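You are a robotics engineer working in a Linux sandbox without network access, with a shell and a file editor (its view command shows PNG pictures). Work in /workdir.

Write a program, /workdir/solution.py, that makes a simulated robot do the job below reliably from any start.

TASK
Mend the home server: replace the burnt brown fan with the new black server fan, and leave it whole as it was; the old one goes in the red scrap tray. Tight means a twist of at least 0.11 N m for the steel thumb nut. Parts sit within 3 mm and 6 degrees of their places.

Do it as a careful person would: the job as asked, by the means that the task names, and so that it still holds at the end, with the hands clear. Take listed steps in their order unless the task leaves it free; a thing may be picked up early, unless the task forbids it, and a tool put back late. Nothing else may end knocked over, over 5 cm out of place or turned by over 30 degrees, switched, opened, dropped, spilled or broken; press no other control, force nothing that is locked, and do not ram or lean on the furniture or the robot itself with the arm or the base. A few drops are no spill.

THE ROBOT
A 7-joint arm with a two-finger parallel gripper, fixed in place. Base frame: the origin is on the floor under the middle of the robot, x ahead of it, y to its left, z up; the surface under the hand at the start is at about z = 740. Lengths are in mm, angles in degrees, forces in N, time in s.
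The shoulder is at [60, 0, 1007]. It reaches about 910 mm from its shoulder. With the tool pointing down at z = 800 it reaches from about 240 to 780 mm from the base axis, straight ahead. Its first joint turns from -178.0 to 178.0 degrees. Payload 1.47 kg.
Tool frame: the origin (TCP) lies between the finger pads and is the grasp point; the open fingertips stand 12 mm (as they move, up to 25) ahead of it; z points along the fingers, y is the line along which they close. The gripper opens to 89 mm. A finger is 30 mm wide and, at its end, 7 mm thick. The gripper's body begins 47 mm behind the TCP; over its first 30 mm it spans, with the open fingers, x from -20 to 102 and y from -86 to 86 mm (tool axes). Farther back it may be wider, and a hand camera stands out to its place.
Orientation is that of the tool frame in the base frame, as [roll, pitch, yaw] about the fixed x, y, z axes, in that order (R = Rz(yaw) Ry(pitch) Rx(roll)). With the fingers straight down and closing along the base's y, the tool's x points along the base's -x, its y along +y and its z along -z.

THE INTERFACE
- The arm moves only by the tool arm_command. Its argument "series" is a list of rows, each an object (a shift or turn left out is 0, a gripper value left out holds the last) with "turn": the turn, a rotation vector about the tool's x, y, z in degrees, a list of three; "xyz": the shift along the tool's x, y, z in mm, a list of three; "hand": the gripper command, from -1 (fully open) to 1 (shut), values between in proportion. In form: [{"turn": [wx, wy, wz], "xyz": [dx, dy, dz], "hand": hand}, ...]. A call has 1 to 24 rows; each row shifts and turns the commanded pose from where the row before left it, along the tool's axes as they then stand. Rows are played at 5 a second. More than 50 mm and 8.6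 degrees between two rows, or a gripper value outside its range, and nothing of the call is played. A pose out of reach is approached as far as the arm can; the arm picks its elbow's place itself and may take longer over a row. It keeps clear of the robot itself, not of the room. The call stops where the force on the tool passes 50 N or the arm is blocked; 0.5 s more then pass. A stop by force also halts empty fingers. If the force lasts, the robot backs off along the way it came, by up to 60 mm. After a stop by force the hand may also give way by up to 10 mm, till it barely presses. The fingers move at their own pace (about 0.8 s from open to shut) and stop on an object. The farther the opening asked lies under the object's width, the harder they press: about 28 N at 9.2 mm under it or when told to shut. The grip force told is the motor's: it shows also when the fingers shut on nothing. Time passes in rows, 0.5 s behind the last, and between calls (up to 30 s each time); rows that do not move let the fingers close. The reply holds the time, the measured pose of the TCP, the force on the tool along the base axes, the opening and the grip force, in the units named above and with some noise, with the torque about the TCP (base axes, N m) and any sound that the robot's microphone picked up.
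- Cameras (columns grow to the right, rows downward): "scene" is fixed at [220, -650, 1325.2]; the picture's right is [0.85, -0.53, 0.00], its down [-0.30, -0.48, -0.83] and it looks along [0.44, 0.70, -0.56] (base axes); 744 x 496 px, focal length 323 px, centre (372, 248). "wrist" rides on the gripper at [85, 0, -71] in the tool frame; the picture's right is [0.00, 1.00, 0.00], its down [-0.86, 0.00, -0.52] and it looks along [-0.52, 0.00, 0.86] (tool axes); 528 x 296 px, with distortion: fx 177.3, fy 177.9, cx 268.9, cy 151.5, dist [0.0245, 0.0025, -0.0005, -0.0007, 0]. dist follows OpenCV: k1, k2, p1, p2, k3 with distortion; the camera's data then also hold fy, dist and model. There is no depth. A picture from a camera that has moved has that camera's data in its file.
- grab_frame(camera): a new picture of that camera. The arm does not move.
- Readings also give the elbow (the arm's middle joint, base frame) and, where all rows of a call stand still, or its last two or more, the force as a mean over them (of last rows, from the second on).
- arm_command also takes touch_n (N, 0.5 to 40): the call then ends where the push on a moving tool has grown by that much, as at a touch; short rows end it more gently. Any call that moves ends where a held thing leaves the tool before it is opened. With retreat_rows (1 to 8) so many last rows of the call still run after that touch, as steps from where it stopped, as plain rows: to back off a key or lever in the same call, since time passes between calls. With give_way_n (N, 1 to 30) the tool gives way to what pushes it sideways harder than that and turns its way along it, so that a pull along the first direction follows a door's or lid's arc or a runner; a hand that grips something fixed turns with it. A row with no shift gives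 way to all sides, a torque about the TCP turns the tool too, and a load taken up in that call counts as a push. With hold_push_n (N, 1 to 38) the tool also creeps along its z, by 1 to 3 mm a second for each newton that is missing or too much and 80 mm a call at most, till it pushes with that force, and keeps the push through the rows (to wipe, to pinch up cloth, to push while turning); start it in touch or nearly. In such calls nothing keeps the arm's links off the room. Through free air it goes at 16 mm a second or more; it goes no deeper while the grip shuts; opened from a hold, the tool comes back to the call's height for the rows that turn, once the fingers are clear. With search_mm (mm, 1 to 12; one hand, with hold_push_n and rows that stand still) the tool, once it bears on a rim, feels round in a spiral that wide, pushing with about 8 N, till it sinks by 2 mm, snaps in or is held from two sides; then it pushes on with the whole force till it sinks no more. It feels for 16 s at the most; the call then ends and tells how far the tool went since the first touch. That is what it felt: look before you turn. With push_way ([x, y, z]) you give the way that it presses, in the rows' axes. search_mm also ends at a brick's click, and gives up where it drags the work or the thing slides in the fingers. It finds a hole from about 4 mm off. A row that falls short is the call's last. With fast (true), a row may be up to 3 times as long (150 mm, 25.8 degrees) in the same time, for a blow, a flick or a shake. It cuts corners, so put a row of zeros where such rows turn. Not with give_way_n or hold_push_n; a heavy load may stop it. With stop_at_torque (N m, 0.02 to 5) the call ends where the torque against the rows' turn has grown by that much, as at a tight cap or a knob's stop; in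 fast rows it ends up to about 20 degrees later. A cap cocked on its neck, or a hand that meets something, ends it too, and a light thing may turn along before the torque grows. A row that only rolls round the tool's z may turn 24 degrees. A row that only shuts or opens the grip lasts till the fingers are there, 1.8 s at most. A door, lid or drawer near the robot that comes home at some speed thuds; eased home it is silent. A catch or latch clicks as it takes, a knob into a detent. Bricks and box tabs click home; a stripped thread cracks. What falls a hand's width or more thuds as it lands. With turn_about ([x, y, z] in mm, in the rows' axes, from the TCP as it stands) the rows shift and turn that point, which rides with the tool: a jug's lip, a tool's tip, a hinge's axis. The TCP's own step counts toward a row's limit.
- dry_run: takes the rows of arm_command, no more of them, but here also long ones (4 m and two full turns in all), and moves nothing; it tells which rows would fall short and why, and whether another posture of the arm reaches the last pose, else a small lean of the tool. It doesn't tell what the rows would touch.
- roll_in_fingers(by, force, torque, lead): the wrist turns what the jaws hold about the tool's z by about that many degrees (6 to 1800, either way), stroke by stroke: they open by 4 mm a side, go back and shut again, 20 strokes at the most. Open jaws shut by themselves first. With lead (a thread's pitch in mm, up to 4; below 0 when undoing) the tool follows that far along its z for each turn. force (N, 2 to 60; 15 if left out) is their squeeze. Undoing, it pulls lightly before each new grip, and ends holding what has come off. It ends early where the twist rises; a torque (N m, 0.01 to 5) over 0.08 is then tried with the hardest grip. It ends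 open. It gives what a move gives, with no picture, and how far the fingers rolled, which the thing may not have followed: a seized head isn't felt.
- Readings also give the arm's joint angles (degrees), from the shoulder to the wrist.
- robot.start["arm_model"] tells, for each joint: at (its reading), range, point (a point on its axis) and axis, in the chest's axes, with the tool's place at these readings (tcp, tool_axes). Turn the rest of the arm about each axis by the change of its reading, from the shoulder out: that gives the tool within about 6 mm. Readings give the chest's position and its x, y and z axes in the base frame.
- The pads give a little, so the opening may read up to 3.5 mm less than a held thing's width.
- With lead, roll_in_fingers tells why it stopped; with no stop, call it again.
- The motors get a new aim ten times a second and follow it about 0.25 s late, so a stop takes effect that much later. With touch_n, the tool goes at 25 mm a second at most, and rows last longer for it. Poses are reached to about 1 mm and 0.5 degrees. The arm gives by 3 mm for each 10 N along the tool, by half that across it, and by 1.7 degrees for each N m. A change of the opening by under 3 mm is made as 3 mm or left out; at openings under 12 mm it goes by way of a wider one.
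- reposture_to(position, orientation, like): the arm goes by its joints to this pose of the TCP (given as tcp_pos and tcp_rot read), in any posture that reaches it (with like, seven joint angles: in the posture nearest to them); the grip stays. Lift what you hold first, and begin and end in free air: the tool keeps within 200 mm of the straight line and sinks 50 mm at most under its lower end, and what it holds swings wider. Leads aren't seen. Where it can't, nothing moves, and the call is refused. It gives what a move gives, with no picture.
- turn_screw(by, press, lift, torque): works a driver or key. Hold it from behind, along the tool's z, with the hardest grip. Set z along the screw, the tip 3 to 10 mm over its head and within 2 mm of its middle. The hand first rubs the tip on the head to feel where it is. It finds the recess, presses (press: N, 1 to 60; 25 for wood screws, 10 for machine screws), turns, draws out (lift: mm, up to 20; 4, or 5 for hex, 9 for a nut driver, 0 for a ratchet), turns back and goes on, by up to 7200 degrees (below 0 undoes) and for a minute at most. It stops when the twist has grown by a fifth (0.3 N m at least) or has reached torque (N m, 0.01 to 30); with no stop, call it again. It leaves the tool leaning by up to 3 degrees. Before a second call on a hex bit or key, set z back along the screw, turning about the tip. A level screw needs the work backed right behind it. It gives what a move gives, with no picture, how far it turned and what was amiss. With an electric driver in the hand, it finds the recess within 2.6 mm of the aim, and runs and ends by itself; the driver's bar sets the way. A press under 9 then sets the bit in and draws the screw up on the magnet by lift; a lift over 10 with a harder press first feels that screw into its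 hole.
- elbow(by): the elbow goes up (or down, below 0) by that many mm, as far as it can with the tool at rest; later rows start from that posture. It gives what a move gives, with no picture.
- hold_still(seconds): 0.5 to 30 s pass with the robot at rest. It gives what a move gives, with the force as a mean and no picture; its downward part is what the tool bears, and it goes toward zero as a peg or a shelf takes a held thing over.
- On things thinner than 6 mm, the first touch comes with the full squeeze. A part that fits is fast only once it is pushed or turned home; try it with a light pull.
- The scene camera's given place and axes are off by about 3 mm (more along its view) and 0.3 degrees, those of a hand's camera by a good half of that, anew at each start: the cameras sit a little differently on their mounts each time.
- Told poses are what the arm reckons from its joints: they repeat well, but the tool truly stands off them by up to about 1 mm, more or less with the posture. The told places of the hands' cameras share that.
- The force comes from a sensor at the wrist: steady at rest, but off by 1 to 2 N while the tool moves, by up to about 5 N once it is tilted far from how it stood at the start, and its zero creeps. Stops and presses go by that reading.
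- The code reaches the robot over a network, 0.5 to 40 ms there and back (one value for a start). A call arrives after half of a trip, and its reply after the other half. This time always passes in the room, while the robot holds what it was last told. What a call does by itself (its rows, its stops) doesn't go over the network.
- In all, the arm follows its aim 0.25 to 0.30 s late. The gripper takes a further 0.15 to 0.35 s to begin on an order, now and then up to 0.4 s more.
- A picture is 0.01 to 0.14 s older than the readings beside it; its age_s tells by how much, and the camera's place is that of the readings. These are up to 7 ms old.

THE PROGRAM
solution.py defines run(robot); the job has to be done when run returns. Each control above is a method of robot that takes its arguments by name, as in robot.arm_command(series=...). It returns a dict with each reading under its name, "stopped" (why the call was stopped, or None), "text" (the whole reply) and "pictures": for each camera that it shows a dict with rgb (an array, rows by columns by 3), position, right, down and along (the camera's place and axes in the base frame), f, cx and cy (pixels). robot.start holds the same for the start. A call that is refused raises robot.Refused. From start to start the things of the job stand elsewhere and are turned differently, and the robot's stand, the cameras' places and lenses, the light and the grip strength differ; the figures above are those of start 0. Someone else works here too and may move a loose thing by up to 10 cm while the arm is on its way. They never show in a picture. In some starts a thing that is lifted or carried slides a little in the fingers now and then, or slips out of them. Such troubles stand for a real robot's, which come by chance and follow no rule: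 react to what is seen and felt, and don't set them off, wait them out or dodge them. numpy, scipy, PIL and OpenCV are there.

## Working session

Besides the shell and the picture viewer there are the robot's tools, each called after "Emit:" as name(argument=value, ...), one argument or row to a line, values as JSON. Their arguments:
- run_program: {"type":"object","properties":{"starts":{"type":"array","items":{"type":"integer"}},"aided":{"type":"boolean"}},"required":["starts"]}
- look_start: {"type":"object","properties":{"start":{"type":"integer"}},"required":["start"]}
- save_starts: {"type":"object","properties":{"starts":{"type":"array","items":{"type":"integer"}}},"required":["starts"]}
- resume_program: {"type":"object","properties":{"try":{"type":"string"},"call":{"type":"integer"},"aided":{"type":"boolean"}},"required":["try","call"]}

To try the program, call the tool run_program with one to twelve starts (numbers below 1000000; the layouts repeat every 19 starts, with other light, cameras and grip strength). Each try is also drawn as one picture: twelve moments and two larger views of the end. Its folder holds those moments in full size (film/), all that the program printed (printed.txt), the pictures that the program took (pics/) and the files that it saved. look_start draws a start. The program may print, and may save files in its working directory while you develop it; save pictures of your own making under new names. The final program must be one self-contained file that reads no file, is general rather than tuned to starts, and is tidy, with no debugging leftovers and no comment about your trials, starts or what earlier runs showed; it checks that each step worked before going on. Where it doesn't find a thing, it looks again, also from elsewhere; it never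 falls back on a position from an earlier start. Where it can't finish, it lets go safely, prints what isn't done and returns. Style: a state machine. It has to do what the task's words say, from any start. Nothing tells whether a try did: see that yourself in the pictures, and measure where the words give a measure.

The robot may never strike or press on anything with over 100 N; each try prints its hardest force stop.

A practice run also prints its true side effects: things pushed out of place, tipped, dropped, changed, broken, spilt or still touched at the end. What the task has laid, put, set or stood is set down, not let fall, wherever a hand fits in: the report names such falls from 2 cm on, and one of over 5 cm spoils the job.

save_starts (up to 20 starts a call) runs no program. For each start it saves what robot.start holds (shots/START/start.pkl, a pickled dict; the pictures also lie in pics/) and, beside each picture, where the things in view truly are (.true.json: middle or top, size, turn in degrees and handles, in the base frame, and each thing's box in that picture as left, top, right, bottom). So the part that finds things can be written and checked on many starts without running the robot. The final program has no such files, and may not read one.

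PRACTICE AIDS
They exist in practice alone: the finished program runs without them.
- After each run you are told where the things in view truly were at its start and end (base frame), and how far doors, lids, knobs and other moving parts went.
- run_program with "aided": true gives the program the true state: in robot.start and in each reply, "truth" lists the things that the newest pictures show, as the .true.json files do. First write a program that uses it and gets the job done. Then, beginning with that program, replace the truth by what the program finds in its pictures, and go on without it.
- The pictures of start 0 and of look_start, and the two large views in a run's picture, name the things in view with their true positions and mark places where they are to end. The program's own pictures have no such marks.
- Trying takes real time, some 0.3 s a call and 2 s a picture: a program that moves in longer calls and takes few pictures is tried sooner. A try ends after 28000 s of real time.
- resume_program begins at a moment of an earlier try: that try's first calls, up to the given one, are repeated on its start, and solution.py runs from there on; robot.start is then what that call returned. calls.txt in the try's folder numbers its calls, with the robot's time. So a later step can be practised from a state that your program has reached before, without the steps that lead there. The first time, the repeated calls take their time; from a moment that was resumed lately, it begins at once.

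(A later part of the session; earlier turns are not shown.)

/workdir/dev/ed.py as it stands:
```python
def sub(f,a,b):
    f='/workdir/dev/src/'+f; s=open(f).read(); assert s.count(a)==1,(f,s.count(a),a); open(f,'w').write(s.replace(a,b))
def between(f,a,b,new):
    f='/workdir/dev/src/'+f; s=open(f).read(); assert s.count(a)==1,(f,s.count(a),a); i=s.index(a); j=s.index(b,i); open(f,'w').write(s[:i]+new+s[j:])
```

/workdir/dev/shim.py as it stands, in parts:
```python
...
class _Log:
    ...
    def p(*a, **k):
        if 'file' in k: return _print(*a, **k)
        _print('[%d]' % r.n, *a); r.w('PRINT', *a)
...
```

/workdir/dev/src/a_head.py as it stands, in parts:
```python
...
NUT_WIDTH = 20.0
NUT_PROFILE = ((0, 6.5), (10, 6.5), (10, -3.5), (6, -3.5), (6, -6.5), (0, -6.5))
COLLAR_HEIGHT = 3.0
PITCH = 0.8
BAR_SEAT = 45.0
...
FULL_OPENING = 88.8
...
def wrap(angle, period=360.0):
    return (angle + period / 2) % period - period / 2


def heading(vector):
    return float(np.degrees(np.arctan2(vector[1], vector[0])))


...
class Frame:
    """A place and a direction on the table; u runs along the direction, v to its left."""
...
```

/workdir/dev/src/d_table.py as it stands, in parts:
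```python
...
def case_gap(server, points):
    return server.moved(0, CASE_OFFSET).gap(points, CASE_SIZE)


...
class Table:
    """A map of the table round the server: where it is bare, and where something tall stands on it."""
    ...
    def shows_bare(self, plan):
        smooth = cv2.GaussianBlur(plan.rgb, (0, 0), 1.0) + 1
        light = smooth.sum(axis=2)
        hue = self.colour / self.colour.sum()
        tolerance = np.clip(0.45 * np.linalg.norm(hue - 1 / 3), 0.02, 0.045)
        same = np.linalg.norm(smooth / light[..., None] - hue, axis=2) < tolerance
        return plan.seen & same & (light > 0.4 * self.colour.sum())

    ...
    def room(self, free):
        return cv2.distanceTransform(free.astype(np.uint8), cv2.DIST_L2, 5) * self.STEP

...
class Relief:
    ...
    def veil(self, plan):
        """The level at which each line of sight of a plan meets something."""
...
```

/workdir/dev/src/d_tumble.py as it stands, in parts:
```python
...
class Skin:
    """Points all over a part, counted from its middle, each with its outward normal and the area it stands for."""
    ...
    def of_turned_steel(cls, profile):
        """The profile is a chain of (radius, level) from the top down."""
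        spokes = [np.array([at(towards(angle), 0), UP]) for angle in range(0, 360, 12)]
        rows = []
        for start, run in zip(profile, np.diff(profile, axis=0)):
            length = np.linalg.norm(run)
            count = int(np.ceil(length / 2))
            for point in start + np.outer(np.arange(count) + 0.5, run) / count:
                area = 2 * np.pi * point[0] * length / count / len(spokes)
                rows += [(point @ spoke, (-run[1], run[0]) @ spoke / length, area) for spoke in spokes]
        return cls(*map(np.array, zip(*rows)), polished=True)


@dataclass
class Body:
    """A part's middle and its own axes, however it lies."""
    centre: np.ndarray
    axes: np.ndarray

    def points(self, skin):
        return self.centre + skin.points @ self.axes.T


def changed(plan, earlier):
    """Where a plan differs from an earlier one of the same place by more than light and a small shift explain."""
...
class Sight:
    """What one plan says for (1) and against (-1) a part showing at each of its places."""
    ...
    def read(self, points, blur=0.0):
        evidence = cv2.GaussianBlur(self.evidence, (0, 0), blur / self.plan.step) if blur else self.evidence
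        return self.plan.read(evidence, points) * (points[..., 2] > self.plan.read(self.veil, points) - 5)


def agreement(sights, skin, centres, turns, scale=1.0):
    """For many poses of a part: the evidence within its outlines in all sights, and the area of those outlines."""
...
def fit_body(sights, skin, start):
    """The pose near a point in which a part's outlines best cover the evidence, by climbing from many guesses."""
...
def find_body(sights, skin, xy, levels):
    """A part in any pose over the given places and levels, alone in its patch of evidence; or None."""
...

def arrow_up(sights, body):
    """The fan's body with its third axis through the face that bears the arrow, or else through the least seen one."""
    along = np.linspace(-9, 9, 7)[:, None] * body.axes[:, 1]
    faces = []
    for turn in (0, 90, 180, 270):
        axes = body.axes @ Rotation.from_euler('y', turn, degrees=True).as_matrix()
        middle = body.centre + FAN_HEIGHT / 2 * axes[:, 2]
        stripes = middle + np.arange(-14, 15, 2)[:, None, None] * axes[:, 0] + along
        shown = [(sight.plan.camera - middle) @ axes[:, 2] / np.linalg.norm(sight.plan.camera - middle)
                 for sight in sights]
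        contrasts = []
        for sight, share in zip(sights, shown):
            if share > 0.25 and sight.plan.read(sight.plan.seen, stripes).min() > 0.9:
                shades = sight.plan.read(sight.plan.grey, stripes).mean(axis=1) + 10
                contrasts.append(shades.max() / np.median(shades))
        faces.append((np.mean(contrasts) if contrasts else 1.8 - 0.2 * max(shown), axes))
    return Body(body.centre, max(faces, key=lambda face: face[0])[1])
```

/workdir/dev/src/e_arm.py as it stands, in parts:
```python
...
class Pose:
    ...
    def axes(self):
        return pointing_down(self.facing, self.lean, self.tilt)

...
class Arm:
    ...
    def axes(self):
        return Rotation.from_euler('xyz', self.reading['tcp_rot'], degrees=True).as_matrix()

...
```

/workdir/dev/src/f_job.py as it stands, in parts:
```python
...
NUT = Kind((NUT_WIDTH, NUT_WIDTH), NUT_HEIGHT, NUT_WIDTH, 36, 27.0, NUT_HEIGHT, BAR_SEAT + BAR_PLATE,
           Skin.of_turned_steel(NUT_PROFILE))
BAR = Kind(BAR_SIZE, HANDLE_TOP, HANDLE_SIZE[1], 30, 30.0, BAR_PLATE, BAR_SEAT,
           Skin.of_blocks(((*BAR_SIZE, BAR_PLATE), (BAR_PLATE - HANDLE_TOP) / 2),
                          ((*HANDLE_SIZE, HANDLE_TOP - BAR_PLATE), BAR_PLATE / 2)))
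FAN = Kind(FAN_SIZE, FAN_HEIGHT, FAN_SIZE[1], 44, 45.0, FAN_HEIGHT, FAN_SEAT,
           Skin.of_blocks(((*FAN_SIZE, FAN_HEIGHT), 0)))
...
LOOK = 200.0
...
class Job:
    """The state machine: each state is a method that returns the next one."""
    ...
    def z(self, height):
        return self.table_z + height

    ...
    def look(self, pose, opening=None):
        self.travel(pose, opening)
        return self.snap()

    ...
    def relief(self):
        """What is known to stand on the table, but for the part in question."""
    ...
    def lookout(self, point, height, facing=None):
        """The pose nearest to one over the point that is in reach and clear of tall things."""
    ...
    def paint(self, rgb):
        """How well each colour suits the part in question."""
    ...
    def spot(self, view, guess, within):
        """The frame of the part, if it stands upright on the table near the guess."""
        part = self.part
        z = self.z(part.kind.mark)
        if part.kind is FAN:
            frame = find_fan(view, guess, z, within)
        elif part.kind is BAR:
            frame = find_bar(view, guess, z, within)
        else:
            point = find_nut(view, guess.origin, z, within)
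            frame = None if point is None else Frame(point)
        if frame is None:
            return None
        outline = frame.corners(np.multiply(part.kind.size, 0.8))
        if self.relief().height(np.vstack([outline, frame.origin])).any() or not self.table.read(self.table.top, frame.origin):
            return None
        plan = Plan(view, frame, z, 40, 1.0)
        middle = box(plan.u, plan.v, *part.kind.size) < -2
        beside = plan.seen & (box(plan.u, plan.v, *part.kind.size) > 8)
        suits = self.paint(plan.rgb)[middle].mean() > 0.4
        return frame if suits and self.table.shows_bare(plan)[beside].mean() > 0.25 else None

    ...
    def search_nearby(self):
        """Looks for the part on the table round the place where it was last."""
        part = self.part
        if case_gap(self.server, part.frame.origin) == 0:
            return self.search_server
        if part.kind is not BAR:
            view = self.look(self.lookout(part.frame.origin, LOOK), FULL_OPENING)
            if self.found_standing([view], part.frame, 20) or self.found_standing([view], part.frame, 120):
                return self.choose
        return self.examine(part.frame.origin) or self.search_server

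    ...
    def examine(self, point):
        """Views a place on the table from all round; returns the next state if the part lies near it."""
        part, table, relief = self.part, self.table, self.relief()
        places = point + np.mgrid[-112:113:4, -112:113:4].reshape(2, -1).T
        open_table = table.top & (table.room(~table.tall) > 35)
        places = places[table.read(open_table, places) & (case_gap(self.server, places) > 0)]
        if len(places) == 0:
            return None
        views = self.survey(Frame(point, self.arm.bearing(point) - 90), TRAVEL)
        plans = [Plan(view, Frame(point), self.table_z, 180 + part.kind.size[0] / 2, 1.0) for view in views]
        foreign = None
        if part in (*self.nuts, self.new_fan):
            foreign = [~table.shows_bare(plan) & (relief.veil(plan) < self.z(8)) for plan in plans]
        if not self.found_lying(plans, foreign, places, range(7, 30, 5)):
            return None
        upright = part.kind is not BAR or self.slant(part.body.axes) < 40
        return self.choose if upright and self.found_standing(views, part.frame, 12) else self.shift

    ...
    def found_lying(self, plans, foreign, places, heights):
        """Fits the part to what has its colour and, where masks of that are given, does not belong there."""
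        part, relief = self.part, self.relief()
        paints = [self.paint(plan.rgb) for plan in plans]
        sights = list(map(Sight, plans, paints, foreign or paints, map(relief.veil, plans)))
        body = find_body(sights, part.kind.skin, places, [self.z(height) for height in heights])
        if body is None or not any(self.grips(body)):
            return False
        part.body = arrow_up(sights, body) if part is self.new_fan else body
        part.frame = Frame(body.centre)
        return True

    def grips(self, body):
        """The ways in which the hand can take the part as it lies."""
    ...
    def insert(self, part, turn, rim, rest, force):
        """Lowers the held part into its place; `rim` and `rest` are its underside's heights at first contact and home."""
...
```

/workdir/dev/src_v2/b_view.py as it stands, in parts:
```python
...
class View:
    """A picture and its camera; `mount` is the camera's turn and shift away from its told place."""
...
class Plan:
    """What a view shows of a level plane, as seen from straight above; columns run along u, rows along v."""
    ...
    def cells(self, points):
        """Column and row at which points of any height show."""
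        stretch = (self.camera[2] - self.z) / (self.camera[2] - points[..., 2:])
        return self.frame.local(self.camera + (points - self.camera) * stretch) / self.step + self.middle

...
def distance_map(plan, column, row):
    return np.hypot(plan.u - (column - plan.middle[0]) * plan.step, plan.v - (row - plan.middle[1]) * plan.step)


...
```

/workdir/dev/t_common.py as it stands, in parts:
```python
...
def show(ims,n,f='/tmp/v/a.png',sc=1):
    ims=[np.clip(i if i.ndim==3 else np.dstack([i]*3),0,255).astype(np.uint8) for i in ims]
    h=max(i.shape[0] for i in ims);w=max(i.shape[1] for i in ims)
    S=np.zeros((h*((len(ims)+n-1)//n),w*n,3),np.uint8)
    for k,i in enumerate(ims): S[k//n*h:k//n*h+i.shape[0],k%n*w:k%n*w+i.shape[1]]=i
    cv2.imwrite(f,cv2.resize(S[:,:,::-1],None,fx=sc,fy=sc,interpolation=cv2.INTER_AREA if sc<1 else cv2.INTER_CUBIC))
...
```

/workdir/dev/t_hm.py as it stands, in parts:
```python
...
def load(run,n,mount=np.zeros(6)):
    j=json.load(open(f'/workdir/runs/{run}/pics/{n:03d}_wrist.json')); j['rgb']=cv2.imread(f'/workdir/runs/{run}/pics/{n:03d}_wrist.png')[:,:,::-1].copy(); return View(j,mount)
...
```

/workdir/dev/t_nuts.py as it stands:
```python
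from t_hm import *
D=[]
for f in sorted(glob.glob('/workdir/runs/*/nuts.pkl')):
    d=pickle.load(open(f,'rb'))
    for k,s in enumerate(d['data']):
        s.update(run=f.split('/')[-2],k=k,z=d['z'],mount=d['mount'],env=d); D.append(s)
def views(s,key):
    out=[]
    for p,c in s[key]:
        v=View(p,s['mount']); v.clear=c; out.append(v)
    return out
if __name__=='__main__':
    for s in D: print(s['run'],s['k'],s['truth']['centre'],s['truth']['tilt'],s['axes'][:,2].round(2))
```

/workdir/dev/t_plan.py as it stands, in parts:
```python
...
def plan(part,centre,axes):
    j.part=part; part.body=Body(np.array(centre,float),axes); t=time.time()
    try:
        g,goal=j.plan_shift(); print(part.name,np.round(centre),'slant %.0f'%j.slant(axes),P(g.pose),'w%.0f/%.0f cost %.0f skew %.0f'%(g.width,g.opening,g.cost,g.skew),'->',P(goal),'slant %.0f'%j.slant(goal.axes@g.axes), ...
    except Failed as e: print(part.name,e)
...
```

```bash
cd /workdir/dev; python - <<'E'
from ed import *
between('d_tumble.py','def agreement(','def fit_body','''def agreement(sights, skin, centres, turns, scale=1.0):
    """For many poses of a part: the evidence within its outlines in all sights, and the area of those outlines.

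    Polished steel shows only where it mirrors the room above; elsewhere it looks like the table."""
    points = centres[:, None] + scale * skin.points @ turns.transpose(0, 2, 1)
    evidence = area = 0
    for sight in sights:
        rays = sight.plan.camera - centres
        rays /= np.linalg.norm(rays, axis=1, keepdims=True)
        facing = np.einsum('pj,pjk->pk', rays, turns) @ skin.normals.T
        shown = np.maximum(facing, 0) * skin.areas * scale ** 2
        if skin.polished:
            mirrored = 2 * facing * (turns[:, 2] @ skin.normals.T) - rays[:, 2:]
            shown *= np.clip(0.5 + mirrored / 0.4, 0, 1)
        evidence, area = evidence + (sight.read(points) * shown).sum(axis=1), area + shown.sum(axis=1)
    return evidence, area


''')
E
cat > t_nutfit.py <<'E'
from t_nuts import *
import time
class R:
    Refused=KeyError
    start=pickle.load(open('/workdir/shots/13/start.pkl','rb'))
J={}
def job(s):
    if s['run'] not in J:
        e=s['env']; j=Job(R()); j.table_z=e['z']; j.server=Frame(*e['server']); j.mount=e['mount']; j.tray=Frame(*e['tray'])
        j.table=Table(views(dict(mount=e['mount'],t=e['table']),'t'),j.server,j.table_z); j.part=j.nuts[0]; j.part.place='lost'; J[s['run']]=j
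    return J[s['run']]
def sights(s,key,step=1.0,half=190):
    j=job(s); relief=j.relief()
    plans=[Plan(v,Frame(s['point']),j.table_z,half,step) for v in views(s,key)]
    foreign=[~j.table.shows_bare(p)&(relief.veil(p)<j.z(8)) for p in plans]
    return list(map(Sight,plans,[j.paint(p.rgb) for p in plans],foreign,map(relief.veil,plans)))
if __name__=='__main__':
  ims=[]
  for i,s in enumerate(D):
    j=job(s); out=''
    for key in ('far','close'):
        S=sights(s,key); places=s['point']+np.mgrid[-60:61:4,-60:61:4].reshape(2,-1).T; t=time.time()
        b=find_body(S,NUT.skin,places,[j.z(h) for h in range(7,30,5)])
        if b is None: out+=' | None'; continue
        e,a=agreement(S,NUT.skin,b.centre[None],b.axes[None])
        out+=' | %s tilt %3.0f dir %4.0f q%.2f'%((b.centre-s['truth']['centre']).round(1),np.degrees(np.arccos(b.axes[2,2])),heading(b.axes[:,2]),e[0]/a[0])
        if i in (0,2,5,14,1,6,7,16):
          for x in S:
            c=x.plan.cells(np.array(s['truth']['centre'])).round().astype(int); ims.append(cv2.resize((x.evidence[c[1]-20:c[1]+20,c[0]-20:c[0]+20]*127+128).astype(np.float32),(150,150),interpolation=cv2.INTER_NEAREST))
    print(i,s['truth']['tilt'],'pred dir %4.0f'%heading(s['axes'][:,2]),out)
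  show(ims,7)
E
python t_nutfit.py && echo ok
```

```text
0 0 pred dir    0  | [-1.3  0.1 -2. ] tilt   6 dir    8 q0.98 | [ 0.5 -0.1  4. ] tilt 173 dir -128 q0.97
1 90 pred dir   50  | [ 0.6  1.1 -0.2] tilt 177 dir   12 q0.86 | [ 0.2  0.6 -0.6] tilt 176 dir -145 q0.83
2 180 pred dir   54  | [-1.3 -0.  -2.6] tilt  15 dir   51 q0.98 | [-0.   0.1 -0.8] tilt 172 dir -131 q0.97
3 0 pred dir    0  | [ 1.6 -2.2 -1.9] tilt   8 dir  127 q0.97 | [ 0.1 -1.   0.1] tilt   8 dir   75 q0.96
4 0 pred dir    0  | [-0.4 -0.8  2.4] tilt 173 dir  170 q0.98 | None
5 0 pred dir    0  | [ 1.2 -0.6 -2.8] tilt   6 dir -160 q1.00 | [-0.6 -1.7 -2. ] tilt   8 dir   62 q0.98
6 90 pred dir -150  | [-0.1 -0.1  1.5] tilt 176 dir -144 q0.84 | [-0.6  0.4  2.1] tilt 173 dir -174 q0.83
7 90 pred dir -147  | [ 0.9  1.2 -1.8] tilt  14 dir -108 q0.88 | [ 0.6 -0.   0.4] tilt 174 dir -104 q0.79
8 90 pred dir -101  | [-1.7 -0.9 -1.2] tilt  11 dir   39 q0.90 | [-1.8 -0.2 -1.1] tilt   8 dir  -15 q0.85
9 90 pred dir  -99  | [-1.7 -0.1 -1.2] tilt   7 dir   28 q0.88 | [-1.2 -0.  -1.5] tilt   5 dir  -11 q0.86
10 90 pred dir -144  | [-1.3  1.4 -1.6] tilt  14 dir  -21 q0.86 | [-0.7  0.8  0.9] tilt 175 dir -138 q0.80
11 90 pred dir  -53  | [-0.9 -1.7 -1.2] tilt  11 dir  -45 q0.85 | [-0.8 -2.6 -2.1] tilt  11 dir   58 q0.85
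12 90 pred dir  -97  | [-1.6 -0.7 -1. ] tilt  11 dir   50 q0.86 | [-1.1 -0.8  1.5] tilt 176 dir -130 q0.85
13 0 pred dir    0  | [-0.3 -0.   3.2] tilt 173 dir -117 q0.98 | [-0.8 -0.4  0.2] tilt  10 dir   16 q0.96
14 180 pred dir -123  | [-1.4  0.6 -3.1] tilt   9 dir  -11 q0.98 | [-1.7  0.9 -3.8] tilt   8 dir  -17 q0.96
15 180 pred dir  180  | [-1.4  0.8 -4.6] tilt   7 dir   -9 q0.98 | [-0.2  0.1 -3.7] tilt   6 dir   -0 q0.95
16 90 pred dir   50  | [-0.8  0.3  0.6] tilt 171 dir -113 q0.87 | [-1.9 -1.2 -2.2] tilt  12 dir    4 q0.88
17 0 pred dir    0  | [ 0.4 -0.9 -1.4] tilt   6 dir  131 q0.97 | [ 0.1 -1.  -0.1] tilt   8 dir   73 q0.96
18 0 pred dir    0  | [-1.4 -0.8 -1. ] tilt   8 dir   -6 q0.98 | None
ok
```

View /tmp/v/a.png

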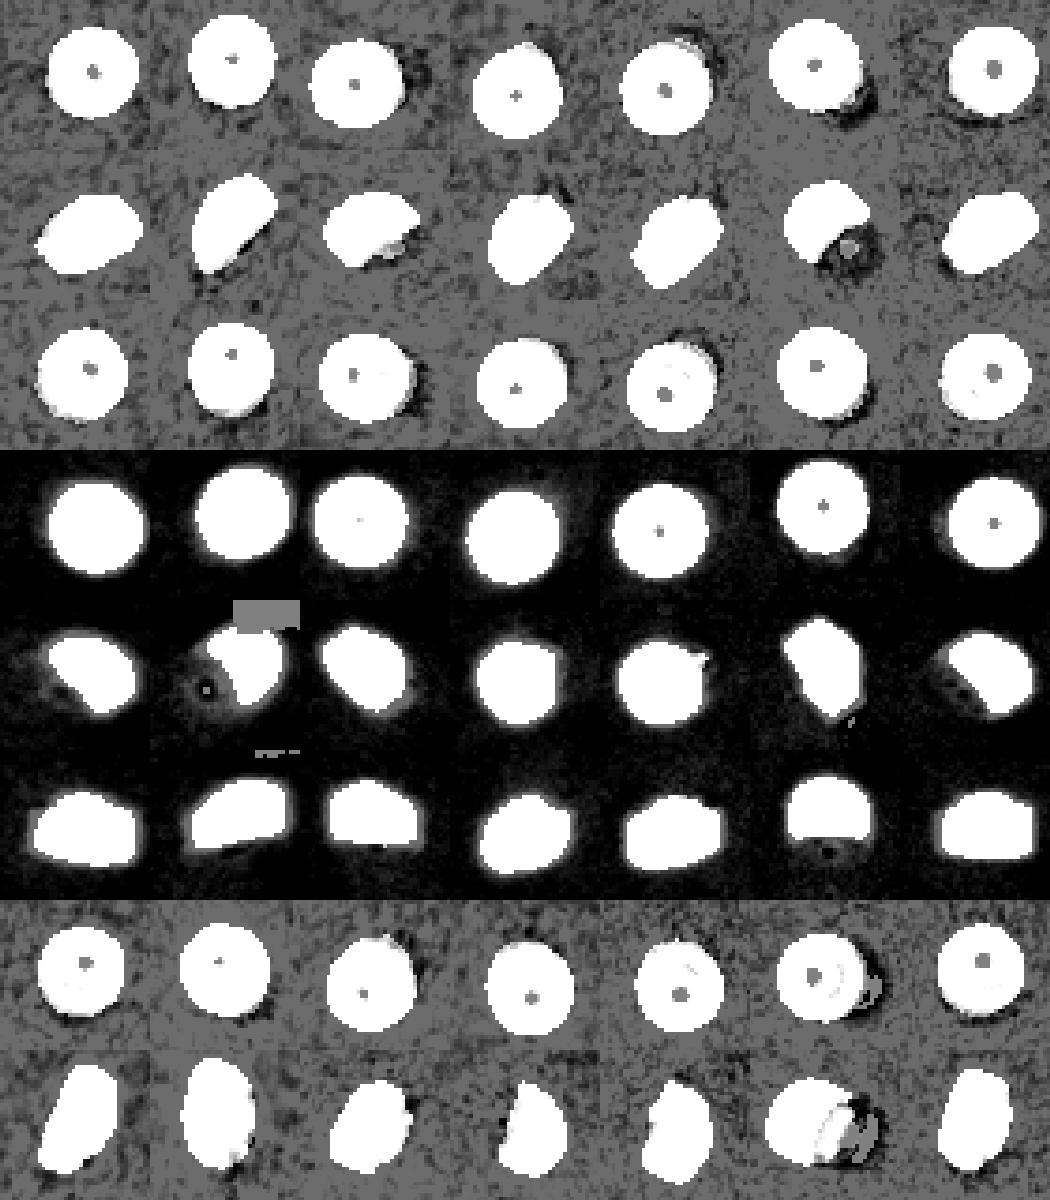

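```bash
cd /workdir/dev; python - <<'E'
from ed import *
between('d_tumble.py','def agreement(','def fit_body','''def agreement(sights, skin, centres, turns, scale=1.0):
    """For many poses of a part: the evidence within its outlines in all sights, and the area of those outlines."""
    points = centres[:, None] + scale * skin.points @ turns.transpose(0, 2, 1)
    evidence = area = 0
    for sight in sights:
        shown = skin.shown(turns, sight.plan.camera - centres) * scale ** 2
        evidence, area = evidence + (sight.read(points) * shown).sum(axis=1), area + shown.sum(axis=1)
    return evidence, area


''')
sub('d_tumble.py','''        return cls(*map(np.array, zip(*rows)), polished=True)
''','''        return cls(*map(np.array, zip(*rows)), polished=True)

    def shown(self, turns, rays):
        """For many turns of the part, the area that each point shows along the rays to a camera.

        Polished steel shows only where it mirrors the room above; elsewhere it looks like the table."""
        rays = rays / np.linalg.norm(rays, axis=1, keepdims=True)
        facing = np.einsum('pj,pjk->pk', rays, turns) @ self.normals.T
        shown = np.maximum(facing, 0) * self.areas
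        if self.polished:
            mirrored = 2 * facing * (turns[:, 2] @ self.normals.T) - rays[:, 2:]
            shown *= np.clip(0.5 + mirrored / 0.4, 0, 1)
        return shown
''')
sub('a_head.py','NUT_PROFILE = ((0, 6.5), (10, 6.5), (10, -3.5), (6, -3.5), (6, -6.5), (0, -6.5))\nCOLLAR_HEIGHT = 3.0\n','NUT_PROFILE = ((2.7, 6.5), (10, 6.5), (10, -3.5), (6, -3.5), (6, -6.5), (2.7, -6.5))\n')
E
cat > /tmp/rest.py <<'E'
import sys; sys.path.insert(0,'/workdir/dev')
from t_nutfit import *
FINE=Skin.of_turned_steel(NUT_PROFILE)
def gleam(plan,centre):
    near=distance_map(plan,*plan.cells(centre))
    white=plan.rgb.min(axis=2)
    g=np.maximum(white-np.median(white[(near>16)&(near<24)]),0)*(near<20)*plan.seen
    g=np.minimum(g,np.percentile(g[near<7],PCT)+1)
    return (g/(np.linalg.norm(g)+1)).astype(np.float32)
def drawn(plan,rest,skin,blur):
    cells=plan.cells(rest.points(skin))-plan.cells(rest.centre)
    n=int(18/plan.step); grid=np.arange(-n,n+1); s=blur/plan.step
    cols,rows=(np.exp(-((c[:,None]-grid)/s)**2/2)/(s*np.sqrt(2*np.pi)) for c in cells.T)
    ray=plan.camera-rest.centre
    shown=skin.shown(rest.axes[None],ray[None])[0]*np.linalg.norm(ray)/ray[2]/plan.step**2
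    im=np.minimum((rows.T*shown)@cols,1)
    return im/np.linalg.norm(im)
def rest(plans,body,blur):
    centres=body.centre+np.mgrid[-4:5,-4:5,-6:7].reshape(3,-1).T
    gs=[gleam(p,body.centre) for p in plans]; out=[]
    for yaw,tip in [(0,0),(0,180),*((y,90) for y in range(0,360,15))]:
        r=Body(body.centre,Rotation.from_euler('ZY',(yaw,tip),degrees=True).as_matrix())
        sc=np.mean([p.read(cv2.filter2D(g,-1,drawn(p,r,FINE,blur)),centres[None])[0] for p,g in zip(plans,gs)],axis=0)
        out.append((sc.max(),yaw,tip,centres[sc.argmax()]))
    return sorted(out,key=lambda e:-e[0]),gs
PCT=float(sys.argv[2]); ims=[]
for i,s in enumerate(D):
    j=job(s); o=''
    for key in ('far','close'):
        c=np.array(s['truth']['centre'])+(1,-1,1); plans=[Plan(v,Frame(c),j.table_z,50,1.0) for v in views(s,key)]
        R_,gs=rest(plans,Body(c,np.eye(3)),float(sys.argv[1])); b=R_[0]
        alt=next(e for e in R_ if e[2]!=b[2] or abs(wrap(e[1]-b[1]))>60)
        o+=' | tip %3d yaw %3d %.3f %s alt %3d/%3d %.3f'%(b[2],b[1],b[0],(b[3]-s['truth']['centre']).round(),alt[2],alt[1],b[0]-alt[0])
        if key=='far' and i in (0,2,1,6,7,8,16):
            r=Body(b[3],Rotation.from_euler('ZY',b[1:3],degrees=True).as_matrix())
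            for p,g in zip(plans,gs):
                k=p.cells(b[3]).round().astype(int); g=g[k[1]-18:k[1]+19,k[0]-18:k[0]+19]; d=drawn(p,r,FINE,float(sys.argv[1]))
                ims+=[cv2.resize(x/x.max()*255,(140,140),interpolation=cv2.INTER_NEAREST) for x in (g,d)]
    print(i,'%3d'%s['truth']['tilt'],'pred %4.0f'%(heading(s['axes'][:,2])%360),o)
show(ims,8)
E
python /tmp/rest.py 1.0 50 && echo ok
```

```text
0   0 pred    0  | tip   0 yaw   0 0.986 [0. 0. 0.] alt 180/  0 0.042 | tip   0 yaw   0 0.976 [0. 0. 1.] alt 180/  0 0.040
1  90 pred   50  | tip  90 yaw  45 0.950 [0. 1. 0.] alt  90/240 0.054 | tip  90 yaw  45 0.943 [1. 1. 0.] alt  90/240 0.057
2 180 pred   54  | tip 180 yaw   0 0.964 [0. 1. 0.] alt   0/  0 0.016 | tip 180 yaw   0 0.959 [0. 1. 0.] alt   0/  0 0.007
3   0 pred    0  | tip   0 yaw   0 0.975 [ 0. -1.  1.] alt 180/  0 0.044 | tip   0 yaw   0 0.980 [0. 0. 1.] alt 180/  0 0.040
4   0 pred    0  | tip   0 yaw   0 0.981 [ 0. -1.  0.] alt 180/  0 0.044 | tip   0 yaw   0 0.976 [ 0. -1.  0.] alt 180/  0 0.037
5   0 pred    0  | tip   0 yaw   0 0.984 [ 0. -1.  0.] alt 180/  0 0.040 | tip   0 yaw   0 0.983 [ 0. -1.  0.] alt 180/  0 0.041
6  90 pred  210  | tip  90 yaw 150 0.921 [1. 0. 0.] alt  90/330 0.049 | tip  90 yaw 150 0.931 [ 0. -1.  0.] alt  90/315 0.050
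7  90 pred  213  | tip  90 yaw  90 0.960 [0. 0. 1.] alt  90/270 0.052 | tip  90 yaw  90 0.959 [1. 0. 0.] alt  90/270 0.051
8  90 pred  259  | tip  90 yaw 165 0.929 [-1. -1.  0.] alt  90/345 0.060 | tip  90 yaw 165 0.936 [ 0. -1.  0.] alt  90/345 0.055
9  90 pred  261  | tip  90 yaw 165 0.916 [-1.  0.  0.] alt  90/345 0.056 | tip  90 yaw 165 0.940 [0. 0. 0.] alt  90/345 0.056
10  90 pred  216  | tip  90 yaw 105 0.943 [-1.  0.  1.] alt  90/270 0.052 | tip  90 yaw 105 0.951 [-1.  0.  1.] alt  90/300 0.048
11  90 pred  307  | tip  90 yaw 210 0.939 [ 0. -1.  0.] alt  90/ 30 0.055 | tip  90 yaw 210 0.956 [ 0. -2. -1.] alt  90/ 30 0.049
12  90 pred  263  | tip  90 yaw 165 0.915 [ 0. -1.  0.] alt  90/345 0.059 | tip  90 yaw 165 0.938 [ 0. -1.  0.] alt  90/345 0.053
13   0 pred    0  | tip   0 yaw   0 0.976 [0. 0. 0.] alt 180/  0 0.040 | tip   0 yaw   0 0.978 [0. 0. 1.] alt 180/  0 0.041
14 180 pred  237  | tip 180 yaw   0 0.960 [0. 0. 0.] alt   0/  0 0.012 | tip 180 yaw   0 0.954 [0. 0. 0.] alt   0/  0 0.012
15 180 pred  180  | tip 180 yaw   0 0.963 [0. 0. 0.] alt   0/  0 0.010 | tip 180 yaw   0 0.953 [0. 0. 0.] alt   0/  0 0.010
16  90 pred   50  | tip  90 yaw 195 0.941 [0. 0. 1.] alt  90/ 15 0.045 | tip  90 yaw 195 0.889 [0. 0. 1.] alt  90/ 15 0.031
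17   0 pred    0  | tip   0 yaw   0 0.974 [0. 0. 1.] alt 180/  0 0.044 | tip   0 yaw   0 0.983 [0. 0. 1.] alt 180/  0 0.043
18   0 pred    0  | tip   0 yaw   0 0.983 [ 0. -1.  0.] alt 180/  0 0.042 | tip   0 yaw   0 0.979 [ 0. -1.  1.] alt 180/  0 0.033
ok
```

View /tmp/v/a.png

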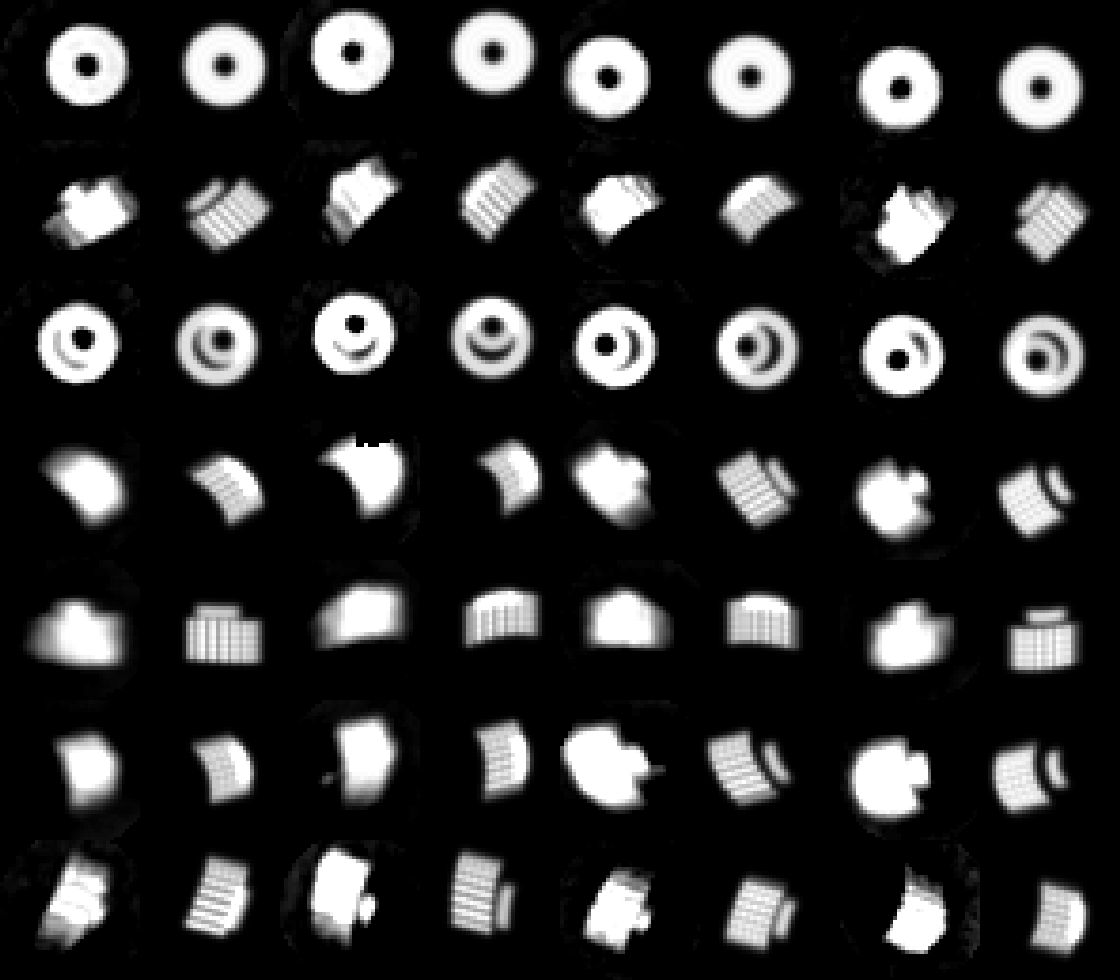

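```bash
cd /workdir/dev; sed -i 's|im=np.minimum((rows.T\*shown)@cols,1)|im=np.minimum((rows.T*shown)@cols*float(sys.argv[3]),1); im=cv2.morphologyEx(im,cv2.MORPH_CLOSE,np.ones((int(sys.argv[4]),)*2))|' /tmp/rest.py; for a in "1.0 50 1.0 3" "1.0 50 1.4 1" "0.8 50 1.0 3" "1.0 50 1.3 3" "0.8 75 1.2 3"; do echo $a; python /tmp/rest.py $a | awk '{printf "%s:%s/%s,%s ", $2, ($7==$2 && $(NF>0)!="")?"":"X", $(index($0,"|")?0:0)?"":"", ""}' >/dev/null; python /tmp/rest.py $a | python -c "
import sys,re,collections
m=collections.defaultdict(list)
for l in sys.stdin:
    t=int(l.split()[1])
    for tip,d in re.findall(r'tip +(\d+).*?alt.*?/ *\d+ ([\d.]+)',l): m[t].append(float(d)*(1 if int(tip)==t else -1))
print({k:(min(v),max(v)) for k,v in m.items()})"; done
```

```text
1.0 50 1.0 3
{0: (0.018, 0.027), 90: (0.032, 0.063), 180: (0.012, 0.021)}
1.0 50 1.4 1
{0: (0.024, 0.034), 90: (0.03, 0.061), 180: (0.013, 0.022)}
0.8 50 1.0 3
{0: (0.02, 0.03), 90: (0.031, 0.058), 180: (0.013, 0.023)}
1.0 50 1.3 3
{0: (0.014, 0.022), 90: (0.031, 0.064), 180: (0.014, 0.023)}
0.8 75 1.2 3
{0: (0.017, 0.028), 90: (0.013, 0.057), 180: (0.017, 0.029)}
```

```bash
cd /workdir/dev; cat > /tmp/ratio.py <<'E'
import sys; sys.path.insert(0,'/workdir/dev')
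from t_nutfit import *
for i,s in enumerate(D):
    j=job(s); out=''
    for pol in (True,False):
      NUT.skin.polished=pol
      for key in ('far','close'):
        S=sights(s,key); c=np.array(s['truth']['centre'])
        b=fit_body(S,NUT.skin,c+(1,1,4))
        (e,a),(E,_)=(agreement(S,NUT.skin,b.centre[None],b.axes[None],k) for k in (1,1.6))
        out+=' | %-16s q%.2f r%.2f'%((b.centre-c).round().astype(int),e[0]/a[0],E[0]/e[0])
    print(i,'%3d'%s['truth']['tilt'],out)
E
python /tmp/ratio.py; grep -l "find_body" /workdir/runs/*/log.txt; python - <<'E'
import glob,pickle
for f in sorted(glob.glob('/workdir/runs/*/fit_*.pkl')):
    d=pickle.load(open(f,'rb'))
    if 'nut' in d['part']: print(f,d['part'],d['truth'],len(d['levels']))
E
```

```text
0   0  | [-1  0 -1]       q1.00 r0.76 | [ 0 -1 -1]       q1.00 r0.70 | [1 0 5]          q0.89 r0.21 | [1 0 7]          q0.88 r0.16
1  90  | [ 2  1 -2]       q0.87 r0.59 | [0 1 0]          q0.81 r0.20 | [0 1 3]          q0.85 r0.38 | [0 0 2]          q0.77 r0.30
2 180  | [-1  0  0]       q1.00 r0.56 | [ 0  0 -1]       q1.00 r0.59 | [-1  0  3]       q0.89 r0.35 | [0 1 2]          q0.87 r0.18
3   0  | [ 0 -2 -1]       q0.99 r0.08 | [ 0 -1  0]       q1.00 r-0.18 | [-1  0  6]       q0.85 r-0.70 | [ 1 -1  7]       q0.85 r-0.97
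4   0  | [-1 -1 -1]       q1.00 r-0.32 | [ 0 -2 -1]       q1.00 r-0.42 | [-1  0  5]       q0.80 r-1.16 | [ 1 -1  5]       q0.80 r-1.29
5   0  | [ 1 -1 -3]       q1.00 r0.25 | [ 0 -2 -2]       q1.00 r-0.08 | [ 1 -1  5]       q0.94 r-0.64 | [0 0 5]          q0.88 r-1.01
6  90  | [0 0 1]          q0.83 r-1.07 | [0 0 2]          q0.82 r-1.39 | [0 0 2]          q0.58 r-1.61 | [ 1 -1  3]       q0.63 r-1.74
7  90  | [1 1 1]          q0.88 r-0.98 | [1 0 1]          q0.78 r-1.36 | [ 0 -1  3]       q0.79 r-0.89 | [ 1 -1  3]       q0.72 r-1.23
8  90  | [-1 -1  2]       q0.89 r-1.04 | [-1 -1  2]       q0.83 r-1.30 | [0 0 3]          q0.64 r-1.53 | [ 0 -1  2]       q0.68 r-1.49
9  90  | [-2  0 -1]       q0.87 r-0.63 | [-1  0  1]       q0.85 r-1.26 | [-1  0  3]       q0.61 r-1.55 | [0 0 2]          q0.69 r-1.42
10  90  | [-1  1  1]       q0.85 r-0.95 | [-1  1  1]       q0.79 r-1.32 | [0 0 3]          q0.72 r-1.11 | [0 0 3]          q0.68 r-1.50
11  90  | [-1 -2  2]       q0.84 r-1.03 | [-1 -2  0]       q0.84 r-1.17 | [ 0 -2  2]       q0.65 r-1.31 | [ 0 -2  2]       q0.71 r-1.34
12  90  | [-2 -1 -1]       q0.84 r-0.61 | [-1 -1  2]       q0.84 r-1.26 | [-1  0  4]       q0.61 r-1.52 | [ 0 -1  2]       q0.68 r-1.50
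13   0  | [ 0 -1 -1]       q1.00 r0.74 | [-1 -1  0]       q1.00 r0.55 | [0 1 6]          q0.88 r0.23 | [1 0 5]          q0.85 r-0.01
14 180  | [ 0  0 -2]       q1.00 r0.77 | [-1  0 -1]       q1.00 r0.42 | [1 0 2]          q0.89 r0.22 | [0 0 4]          q0.87 r0.16
15 180  | [ 0  0 -1]       q1.00 r0.71 | [-1  0 -1]       q1.00 r0.40 | [0 1 3]          q0.91 r0.35 | [-1  0  4]       q0.86 r0.12
16  90  | [-1  0  0]       q0.86 r0.26 | [-1 -1  2]       q0.88 r0.13 | [0 0 2]          q0.86 r0.38 | [ 0 -1  2]       q0.83 r0.21
17   0  | [ 0 -1 -1]       q0.99 r0.06 | [ 0 -1 -1]       q1.00 r-0.12 | [-1  0  6]       q0.84 r-0.68 | [ 1 -1  7]       q0.87 r-0.94
18   0  | [-1 -1 -1]       q1.00 r-0.31 | [ 0 -2  0]       q1.00 r-0.45 | [-1 -1  5]       q0.79 r-1.17 | [-1 -1  6]       q0.80 r-1.27
/workdir/runs/011_start40/log.txt
/workdir/runs/011_start42/log.txt
/workdir/runs/011_start44/log.txt
/workdir/runs/011_start46/log.txt
/workdir/runs/011_start48/log.txt
/workdir/runs/011_start51/log.txt
/workdir/runs/013_start2/log.txt
/workdir/runs/011_start42/fit_368.pkl left nut [([430.0, 444.0, 755.0], -49.0, 0), ([684.0, 283.0, 746.0], 35.0, 0)] 12
/workdir/runs/011_start48/fit_111.pkl left nut [([-247.0, 55.0, 6.0], -22.0, 0), ([493.0, 294.0, 794.0], -50.0, 0)] 5
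/workdir/runs/011_start48/fit_122.pkl left nut [([-247.0, 55.0, 6.0], -22.0, 0), ([493.0, 294.0, 794.0], -50.0, 0)] 12
/workdir/runs/011_start48/fit_136.pkl left nut [([-247.0, 55.0, 6.0], -22.0, 0), ([493.0, 294.0, 794.0], -50.0, 0)] 5
/workdir/runs/011_start48/fit_144.pkl left nut [([-247.0, 55.0, 6.0], -22.0, 0), ([493.0, 294.0, 794.0], -50.0, 0)] 5
/workdir/runs/011_start48/fit_156.pkl left nut [([-247.0, 55.0, 6.0], -22.0, 0), ([493.0, 294.0, 794.0], -50.0, 0)] 5
/workdir/runs/011_start48/fit_167.pkl left nut [([-247.0, 55.0, 6.0], -22.0, 0), ([493.0, 294.0, 794.0], -50.0, 0)] 5
/workdir/runs/011_start48/fit_178.pkl left nut [([-247.0, 55.0, 6.0], -22.0, 0), ([493.0, 294.0, 794.0], -50.0, 0)] 5
/workdir/runs/011_start48/fit_189.pkl left nut [([-247.0, 55.0, 6.0], -22.0, 0), ([493.0, 294.0, 794.0], -50.0, 0)] 5
/workdir/runs/011_start48/fit_200.pkl left nut [([-247.0, 55.0, 6.0], -22.0, 0), ([493.0, 294.0, 794.0], -50.0, 0)] 5
/workdir/runs/011_start48/fit_211.pkl left nut [([-247.0, 55.0, 6.0], -22.0, 0), ([493.0, 294.0, 794.0], -50.0, 0)] 5
/workdir/runs/011_start48/fit_222.pkl left nut [([-247.0, 55.0, 6.0], -22.0, 0), ([493.0, 294.0, 794.0], -50.0, 0)] 5
/workdir/runs/011_start48/fit_233.pkl left nut [([-247.0, 55.0, 6.0], -22.0, 0), ([493.0, 294.0, 794.0], -50.0, 0)] 5
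/workdir/runs/011_start48/fit_244.pkl left nut [([-247.0, 55.0, 6.0], -22.0, 0), ([493.0, 294.0, 794.0], -50.0, 0)] 5
/workdir/runs/011_start48/fit_255.pkl left nut [([-247.0, 55.0, 6.0], -22.0, 0), ([493.0, 294.0, 794.0], -50.0, 0)] 5
/workdir/runs/011_start48/fit_266.pkl left nut [([-247.0, 55.0, 6.0], -22.0, 0), ([493.0, 294.0, 794.0], -50.0, 0)] 5
/workdir/runs/013_start2/fit_141.pkl left nut [([425.0, 357.0, 749.0], 125.0, 90), ([595.0, 201.0, 794.0], -43.0, 0)] 5
/workdir/runs/013_start2/fit_152.pkl left nut [([425.0, 357.0, 749.0], 125.0, 90), ([595.0, 201.0, 794.0], -43.0, 0)] 12
/workdir/runs/013_start2/fit_172.pkl left nut [([397.0, 404.0, 749.0], -149.0, 90), ([595.0, 201.0, 794.0], -43.0, 0)] 5
```

```bash
cd /workdir/dev; python - <<'E'
from ed import *
sub('d_tumble.py','def arrow_up(','''def gleam(sight, centre):
    """How much whiter than its surroundings the thing at a point is, scaled to a norm of one."""
    plan = sight.plan
    white, radius = plan.rgb.min(axis=2), distance_map(plan, *plan.cells(centre))
    image = np.maximum(white - np.median(white[(radius > 16) & (radius < 24)]), 0) * (radius < 20) * (sight.evidence > 0)
    image = np.minimum(image, np.median(image[radius < 7]) + 1)
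    return (image / (np.linalg.norm(image) + 1)).astype(np.float32)


def likely_gleam(plan, body, skin):
    """How a polished body would gleam in a plan, round its middle."""
    offsets = plan.cells(body.points(skin)) - plan.cells(body.centre)
    columns, rows = np.exp(-(offsets.T[..., None] - np.arange(-18, 19)) ** 2 / 2)
    image = np.minimum(rows.T * skin.shown(body.axes[None], plan.camera - body.centre[None]) @ columns, 3.5)
    return image / np.linalg.norm(image)


def nut_at_rest(sights, skin, body):
    """The nut's body upright, upside down or on its side, whichever gleams most like what the sights show."""
    centres = body.centre + np.mgrid[-4:5, -4:5, -6:7].reshape(3, -1).T
    gleams, fits = [gleam(sight, body.centre) for sight in sights], []
    for angles in [(0, 0), (0, 180), *product(range(0, 360, 10), [90])]:
        rest = Body(body.centre, Rotation.from_euler('ZY', angles, degrees=True).as_matrix())
        scores = sum(sight.plan.read(cv2.filter2D(image, -1, likely_gleam(sight.plan, rest, skin)), centres[None])[0]
                     for sight, image in zip(sights, gleams))
        fits.append((scores.max(), Body(centres[scores.argmax()], rest.axes)))
    return max(fits, key=lambda fit: fit[0])[1]


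def arrow_up(''')
sub('f_job.py','''        if body is None or not any(self.grips(body)):
            return False
        part.body = arrow_up(sights, body) if part is self.new_fan else body
        part.frame = Frame(body.centre)
''','''        if body and part.kind is NUT:
            body = nut_at_rest(sights, part.kind.skin, body)
        if body and part is self.new_fan:
            body = arrow_up(sights, body)
        if body is None or not any(self.grips(body)):
            return False
        part.body, part.frame = body, Frame(body.centre)
''')
sub('f_job.py','''        if part.kind is not BAR:
            view = self.look(self.lookout(part.frame.origin, LOOK), FULL_OPENING)''','''        if part.kind is FAN:
            view = self.look(self.lookout(part.frame.origin, LOOK), FULL_OPENING)''')
sub('f_job.py','upright = part.kind is not BAR or self.slant','upright = part.kind is FAN or self.slant')
E
cat > /tmp/r2.py <<'E'
import sys; sys.path.insert(0,'/workdir/dev')
from t_nutfit import *
def rep(b,c): return '%s tilt %3.0f dir %4.0f'%((b.centre-c).round(1),np.degrees(np.arccos(b.axes[2,2])),heading(b.axes[:,2]))
for i,s in enumerate(D):
    j=job(s); S=sights(s,'far'); places=s['point']+np.mgrid[-112:113:4,-112:113:4].reshape(2,-1).T; t=time.time()
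    places=places[case_gap(j.server,places)>0]
    b=find_body(S,NUT.skin,places,[j.z(h) for h in range(7,30,5)]); t1=time.time()
    print(i,s['truth']['tilt'],b and rep(nut_at_rest(S,NUT.skin,b),s['truth']['centre']),'%.1f %.1f'%(t1-t,time.time()-t1))
for f in ('011_start42/fit_368','013_start2/fit_141','013_start2/fit_152','013_start2/fit_172'):
    d=pickle.load(open('/workdir/runs/%s.pkl'%f,'rb')); S=[]
    for (p,c),x in zip(d['views'],d['sights']):
        v=View(p,d['mount']); v.clear=c; P=Plan(v,Frame(x['origin'],x['yaw']),x['z'],x['middle'],1.0); z=np.zeros(P.grey.shape); s=Sight(P,z,z,x['veil'].astype(np.float32)); s.evidence=x['evidence'].astype(np.float32); S.append(s)
    b=find_body(S,NUT.skin,d['xy'],d['levels']); print(f,d['truth'][0],b and (rep(b,d['truth'][0][0]),rep(nut_at_rest(S,NUT.skin,b),d['truth'][0][0])))
E
python /tmp/r2.py
```

```text
0 0 [0.6 0.2 1.2] tilt   0 dir    0 4.2 1.0
1 90 None 6.5 0.0
2 180 None 6.9 0.0
3 0 None 6.5 0.0
4 0 None 6.8 0.0
5 0 None 6.6 0.0
6 90 None 6.9 0.0
7 90 None 6.7 0.0
8 90 None 7.0 0.0
9 90 None 7.0 0.0
10 90 None 6.7 0.0
11 90 None 6.9 0.0
12 90 None 6.6 0.0
13 0 [ 0.2 -0.5  0.4] tilt   0 dir    0 2.0 0.9
14 180 None 6.1 0.0
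15 180 None 6.8 0.0
16 90 None 6.9 0.0
17 0 None 6.6 0.0
18 0 None 7.0 0.0
011_start42/fit_368 ([430.0, 444.0, 755.0], -49.0, 0) ('[-2.4  1.6  0.8] tilt 158 dir  136', '[-0.4 -0.4 -1.2] tilt   0 dir    0')
013_start2/fit_141 ([425.0, 357.0, 749.0], 125.0, 90) None
013_start2/fit_152 ([425.0, 357.0, 749.0], 125.0, 90) ('[ 3.2  1.4 -0.9] tilt  14 dir  140', '[1.2 0.4 1.1] tilt  90 dir   30')
013_start2/fit_172 ([397.0, 404.0, 749.0], -149.0, 90) None
```

```bash
cd /workdir/dev; cat > /tmp/r3.py <<'E'
import sys; sys.path.insert(0,'/workdir/dev')
from t_nutfit import *
ims=[]
for i in (1,3,6,14):
    s=D[i]; j=job(s); S=sights(s,'far'); places=s['point']+np.mgrid[-112:113:4,-112:113:4].reshape(2,-1).T
    table=j.table; open_table = table.top & (table.room(~table.tall) > 35)
    places=places[table.read(open_table, places) & (case_gap(j.server,places)>0)]
    b=find_body(S,NUT.skin,places,[j.z(h) for h in range(7,30,5)]); print(i,b and b.centre-s['truth']['centre'],len(places))
    ims+=[S[0].plan.rgb]+[x.evidence*127+128 for x in S]
for f in ('013_start2/fit_141','013_start2/fit_172'):
    d=pickle.load(open('/workdir/runs/%s.pkl'%f,'rb')); x=d['sights'][0]; print(x['origin'],d['truth'][0])
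    v=View(d['views'][0][0],d['mount']); ims+=[Plan(v,Frame(x['origin'],x['yaw']),x['z'],x['middle'],1.0).rgb]+[x['evidence'].astype(np.float32)*127+128 for x in d['sights']]
show(ims,5,sc=0.65)
E
python /tmp/r3.py && echo ok; grep -n "find_body" /workdir/runs/013_start2/log.txt | cut -c1-200
```

```text
1 None 2878
3 [ 0.79 -1.13 -0.6 ] 2309
6 None 2870
14 [-0.36  0.42 -1.3 ] 2828
[343.8 382.7] ([425.0, 357.0, 749.0], 125.0, 90)
[371.41 400.6 ] ([397.0, 404.0, 749.0], -149.0, 90)
ok
196:  > find_body = None None true [([425.0, 357.0, 749.0], 125.0, 90), ([595.0, 201.0, 794.0], -43.0, 0)]
212:  > find_body = B(424.8,360.3,751.9 tilt142 x[-0.38, 0.7, 0.61] z[-0.39, 0.47, -0.79]) [0.2633995771611167] true [([425.0, 357.0, 749.0], 125.0, 90), ([595.0, 201.0, 794.0], -43.0, 0)]
243:  > find_body = B(397.7,404.6,752.3 tilt98 x[0.05, 0.33, 0.94] z[-0.85, 0.51, -0.14]) [0.6765578451338363] true [([397.0, 404.0, 749.0], -149.0, 90), ([595.0, 201.0, 794.0], -43.0, 0)]
```

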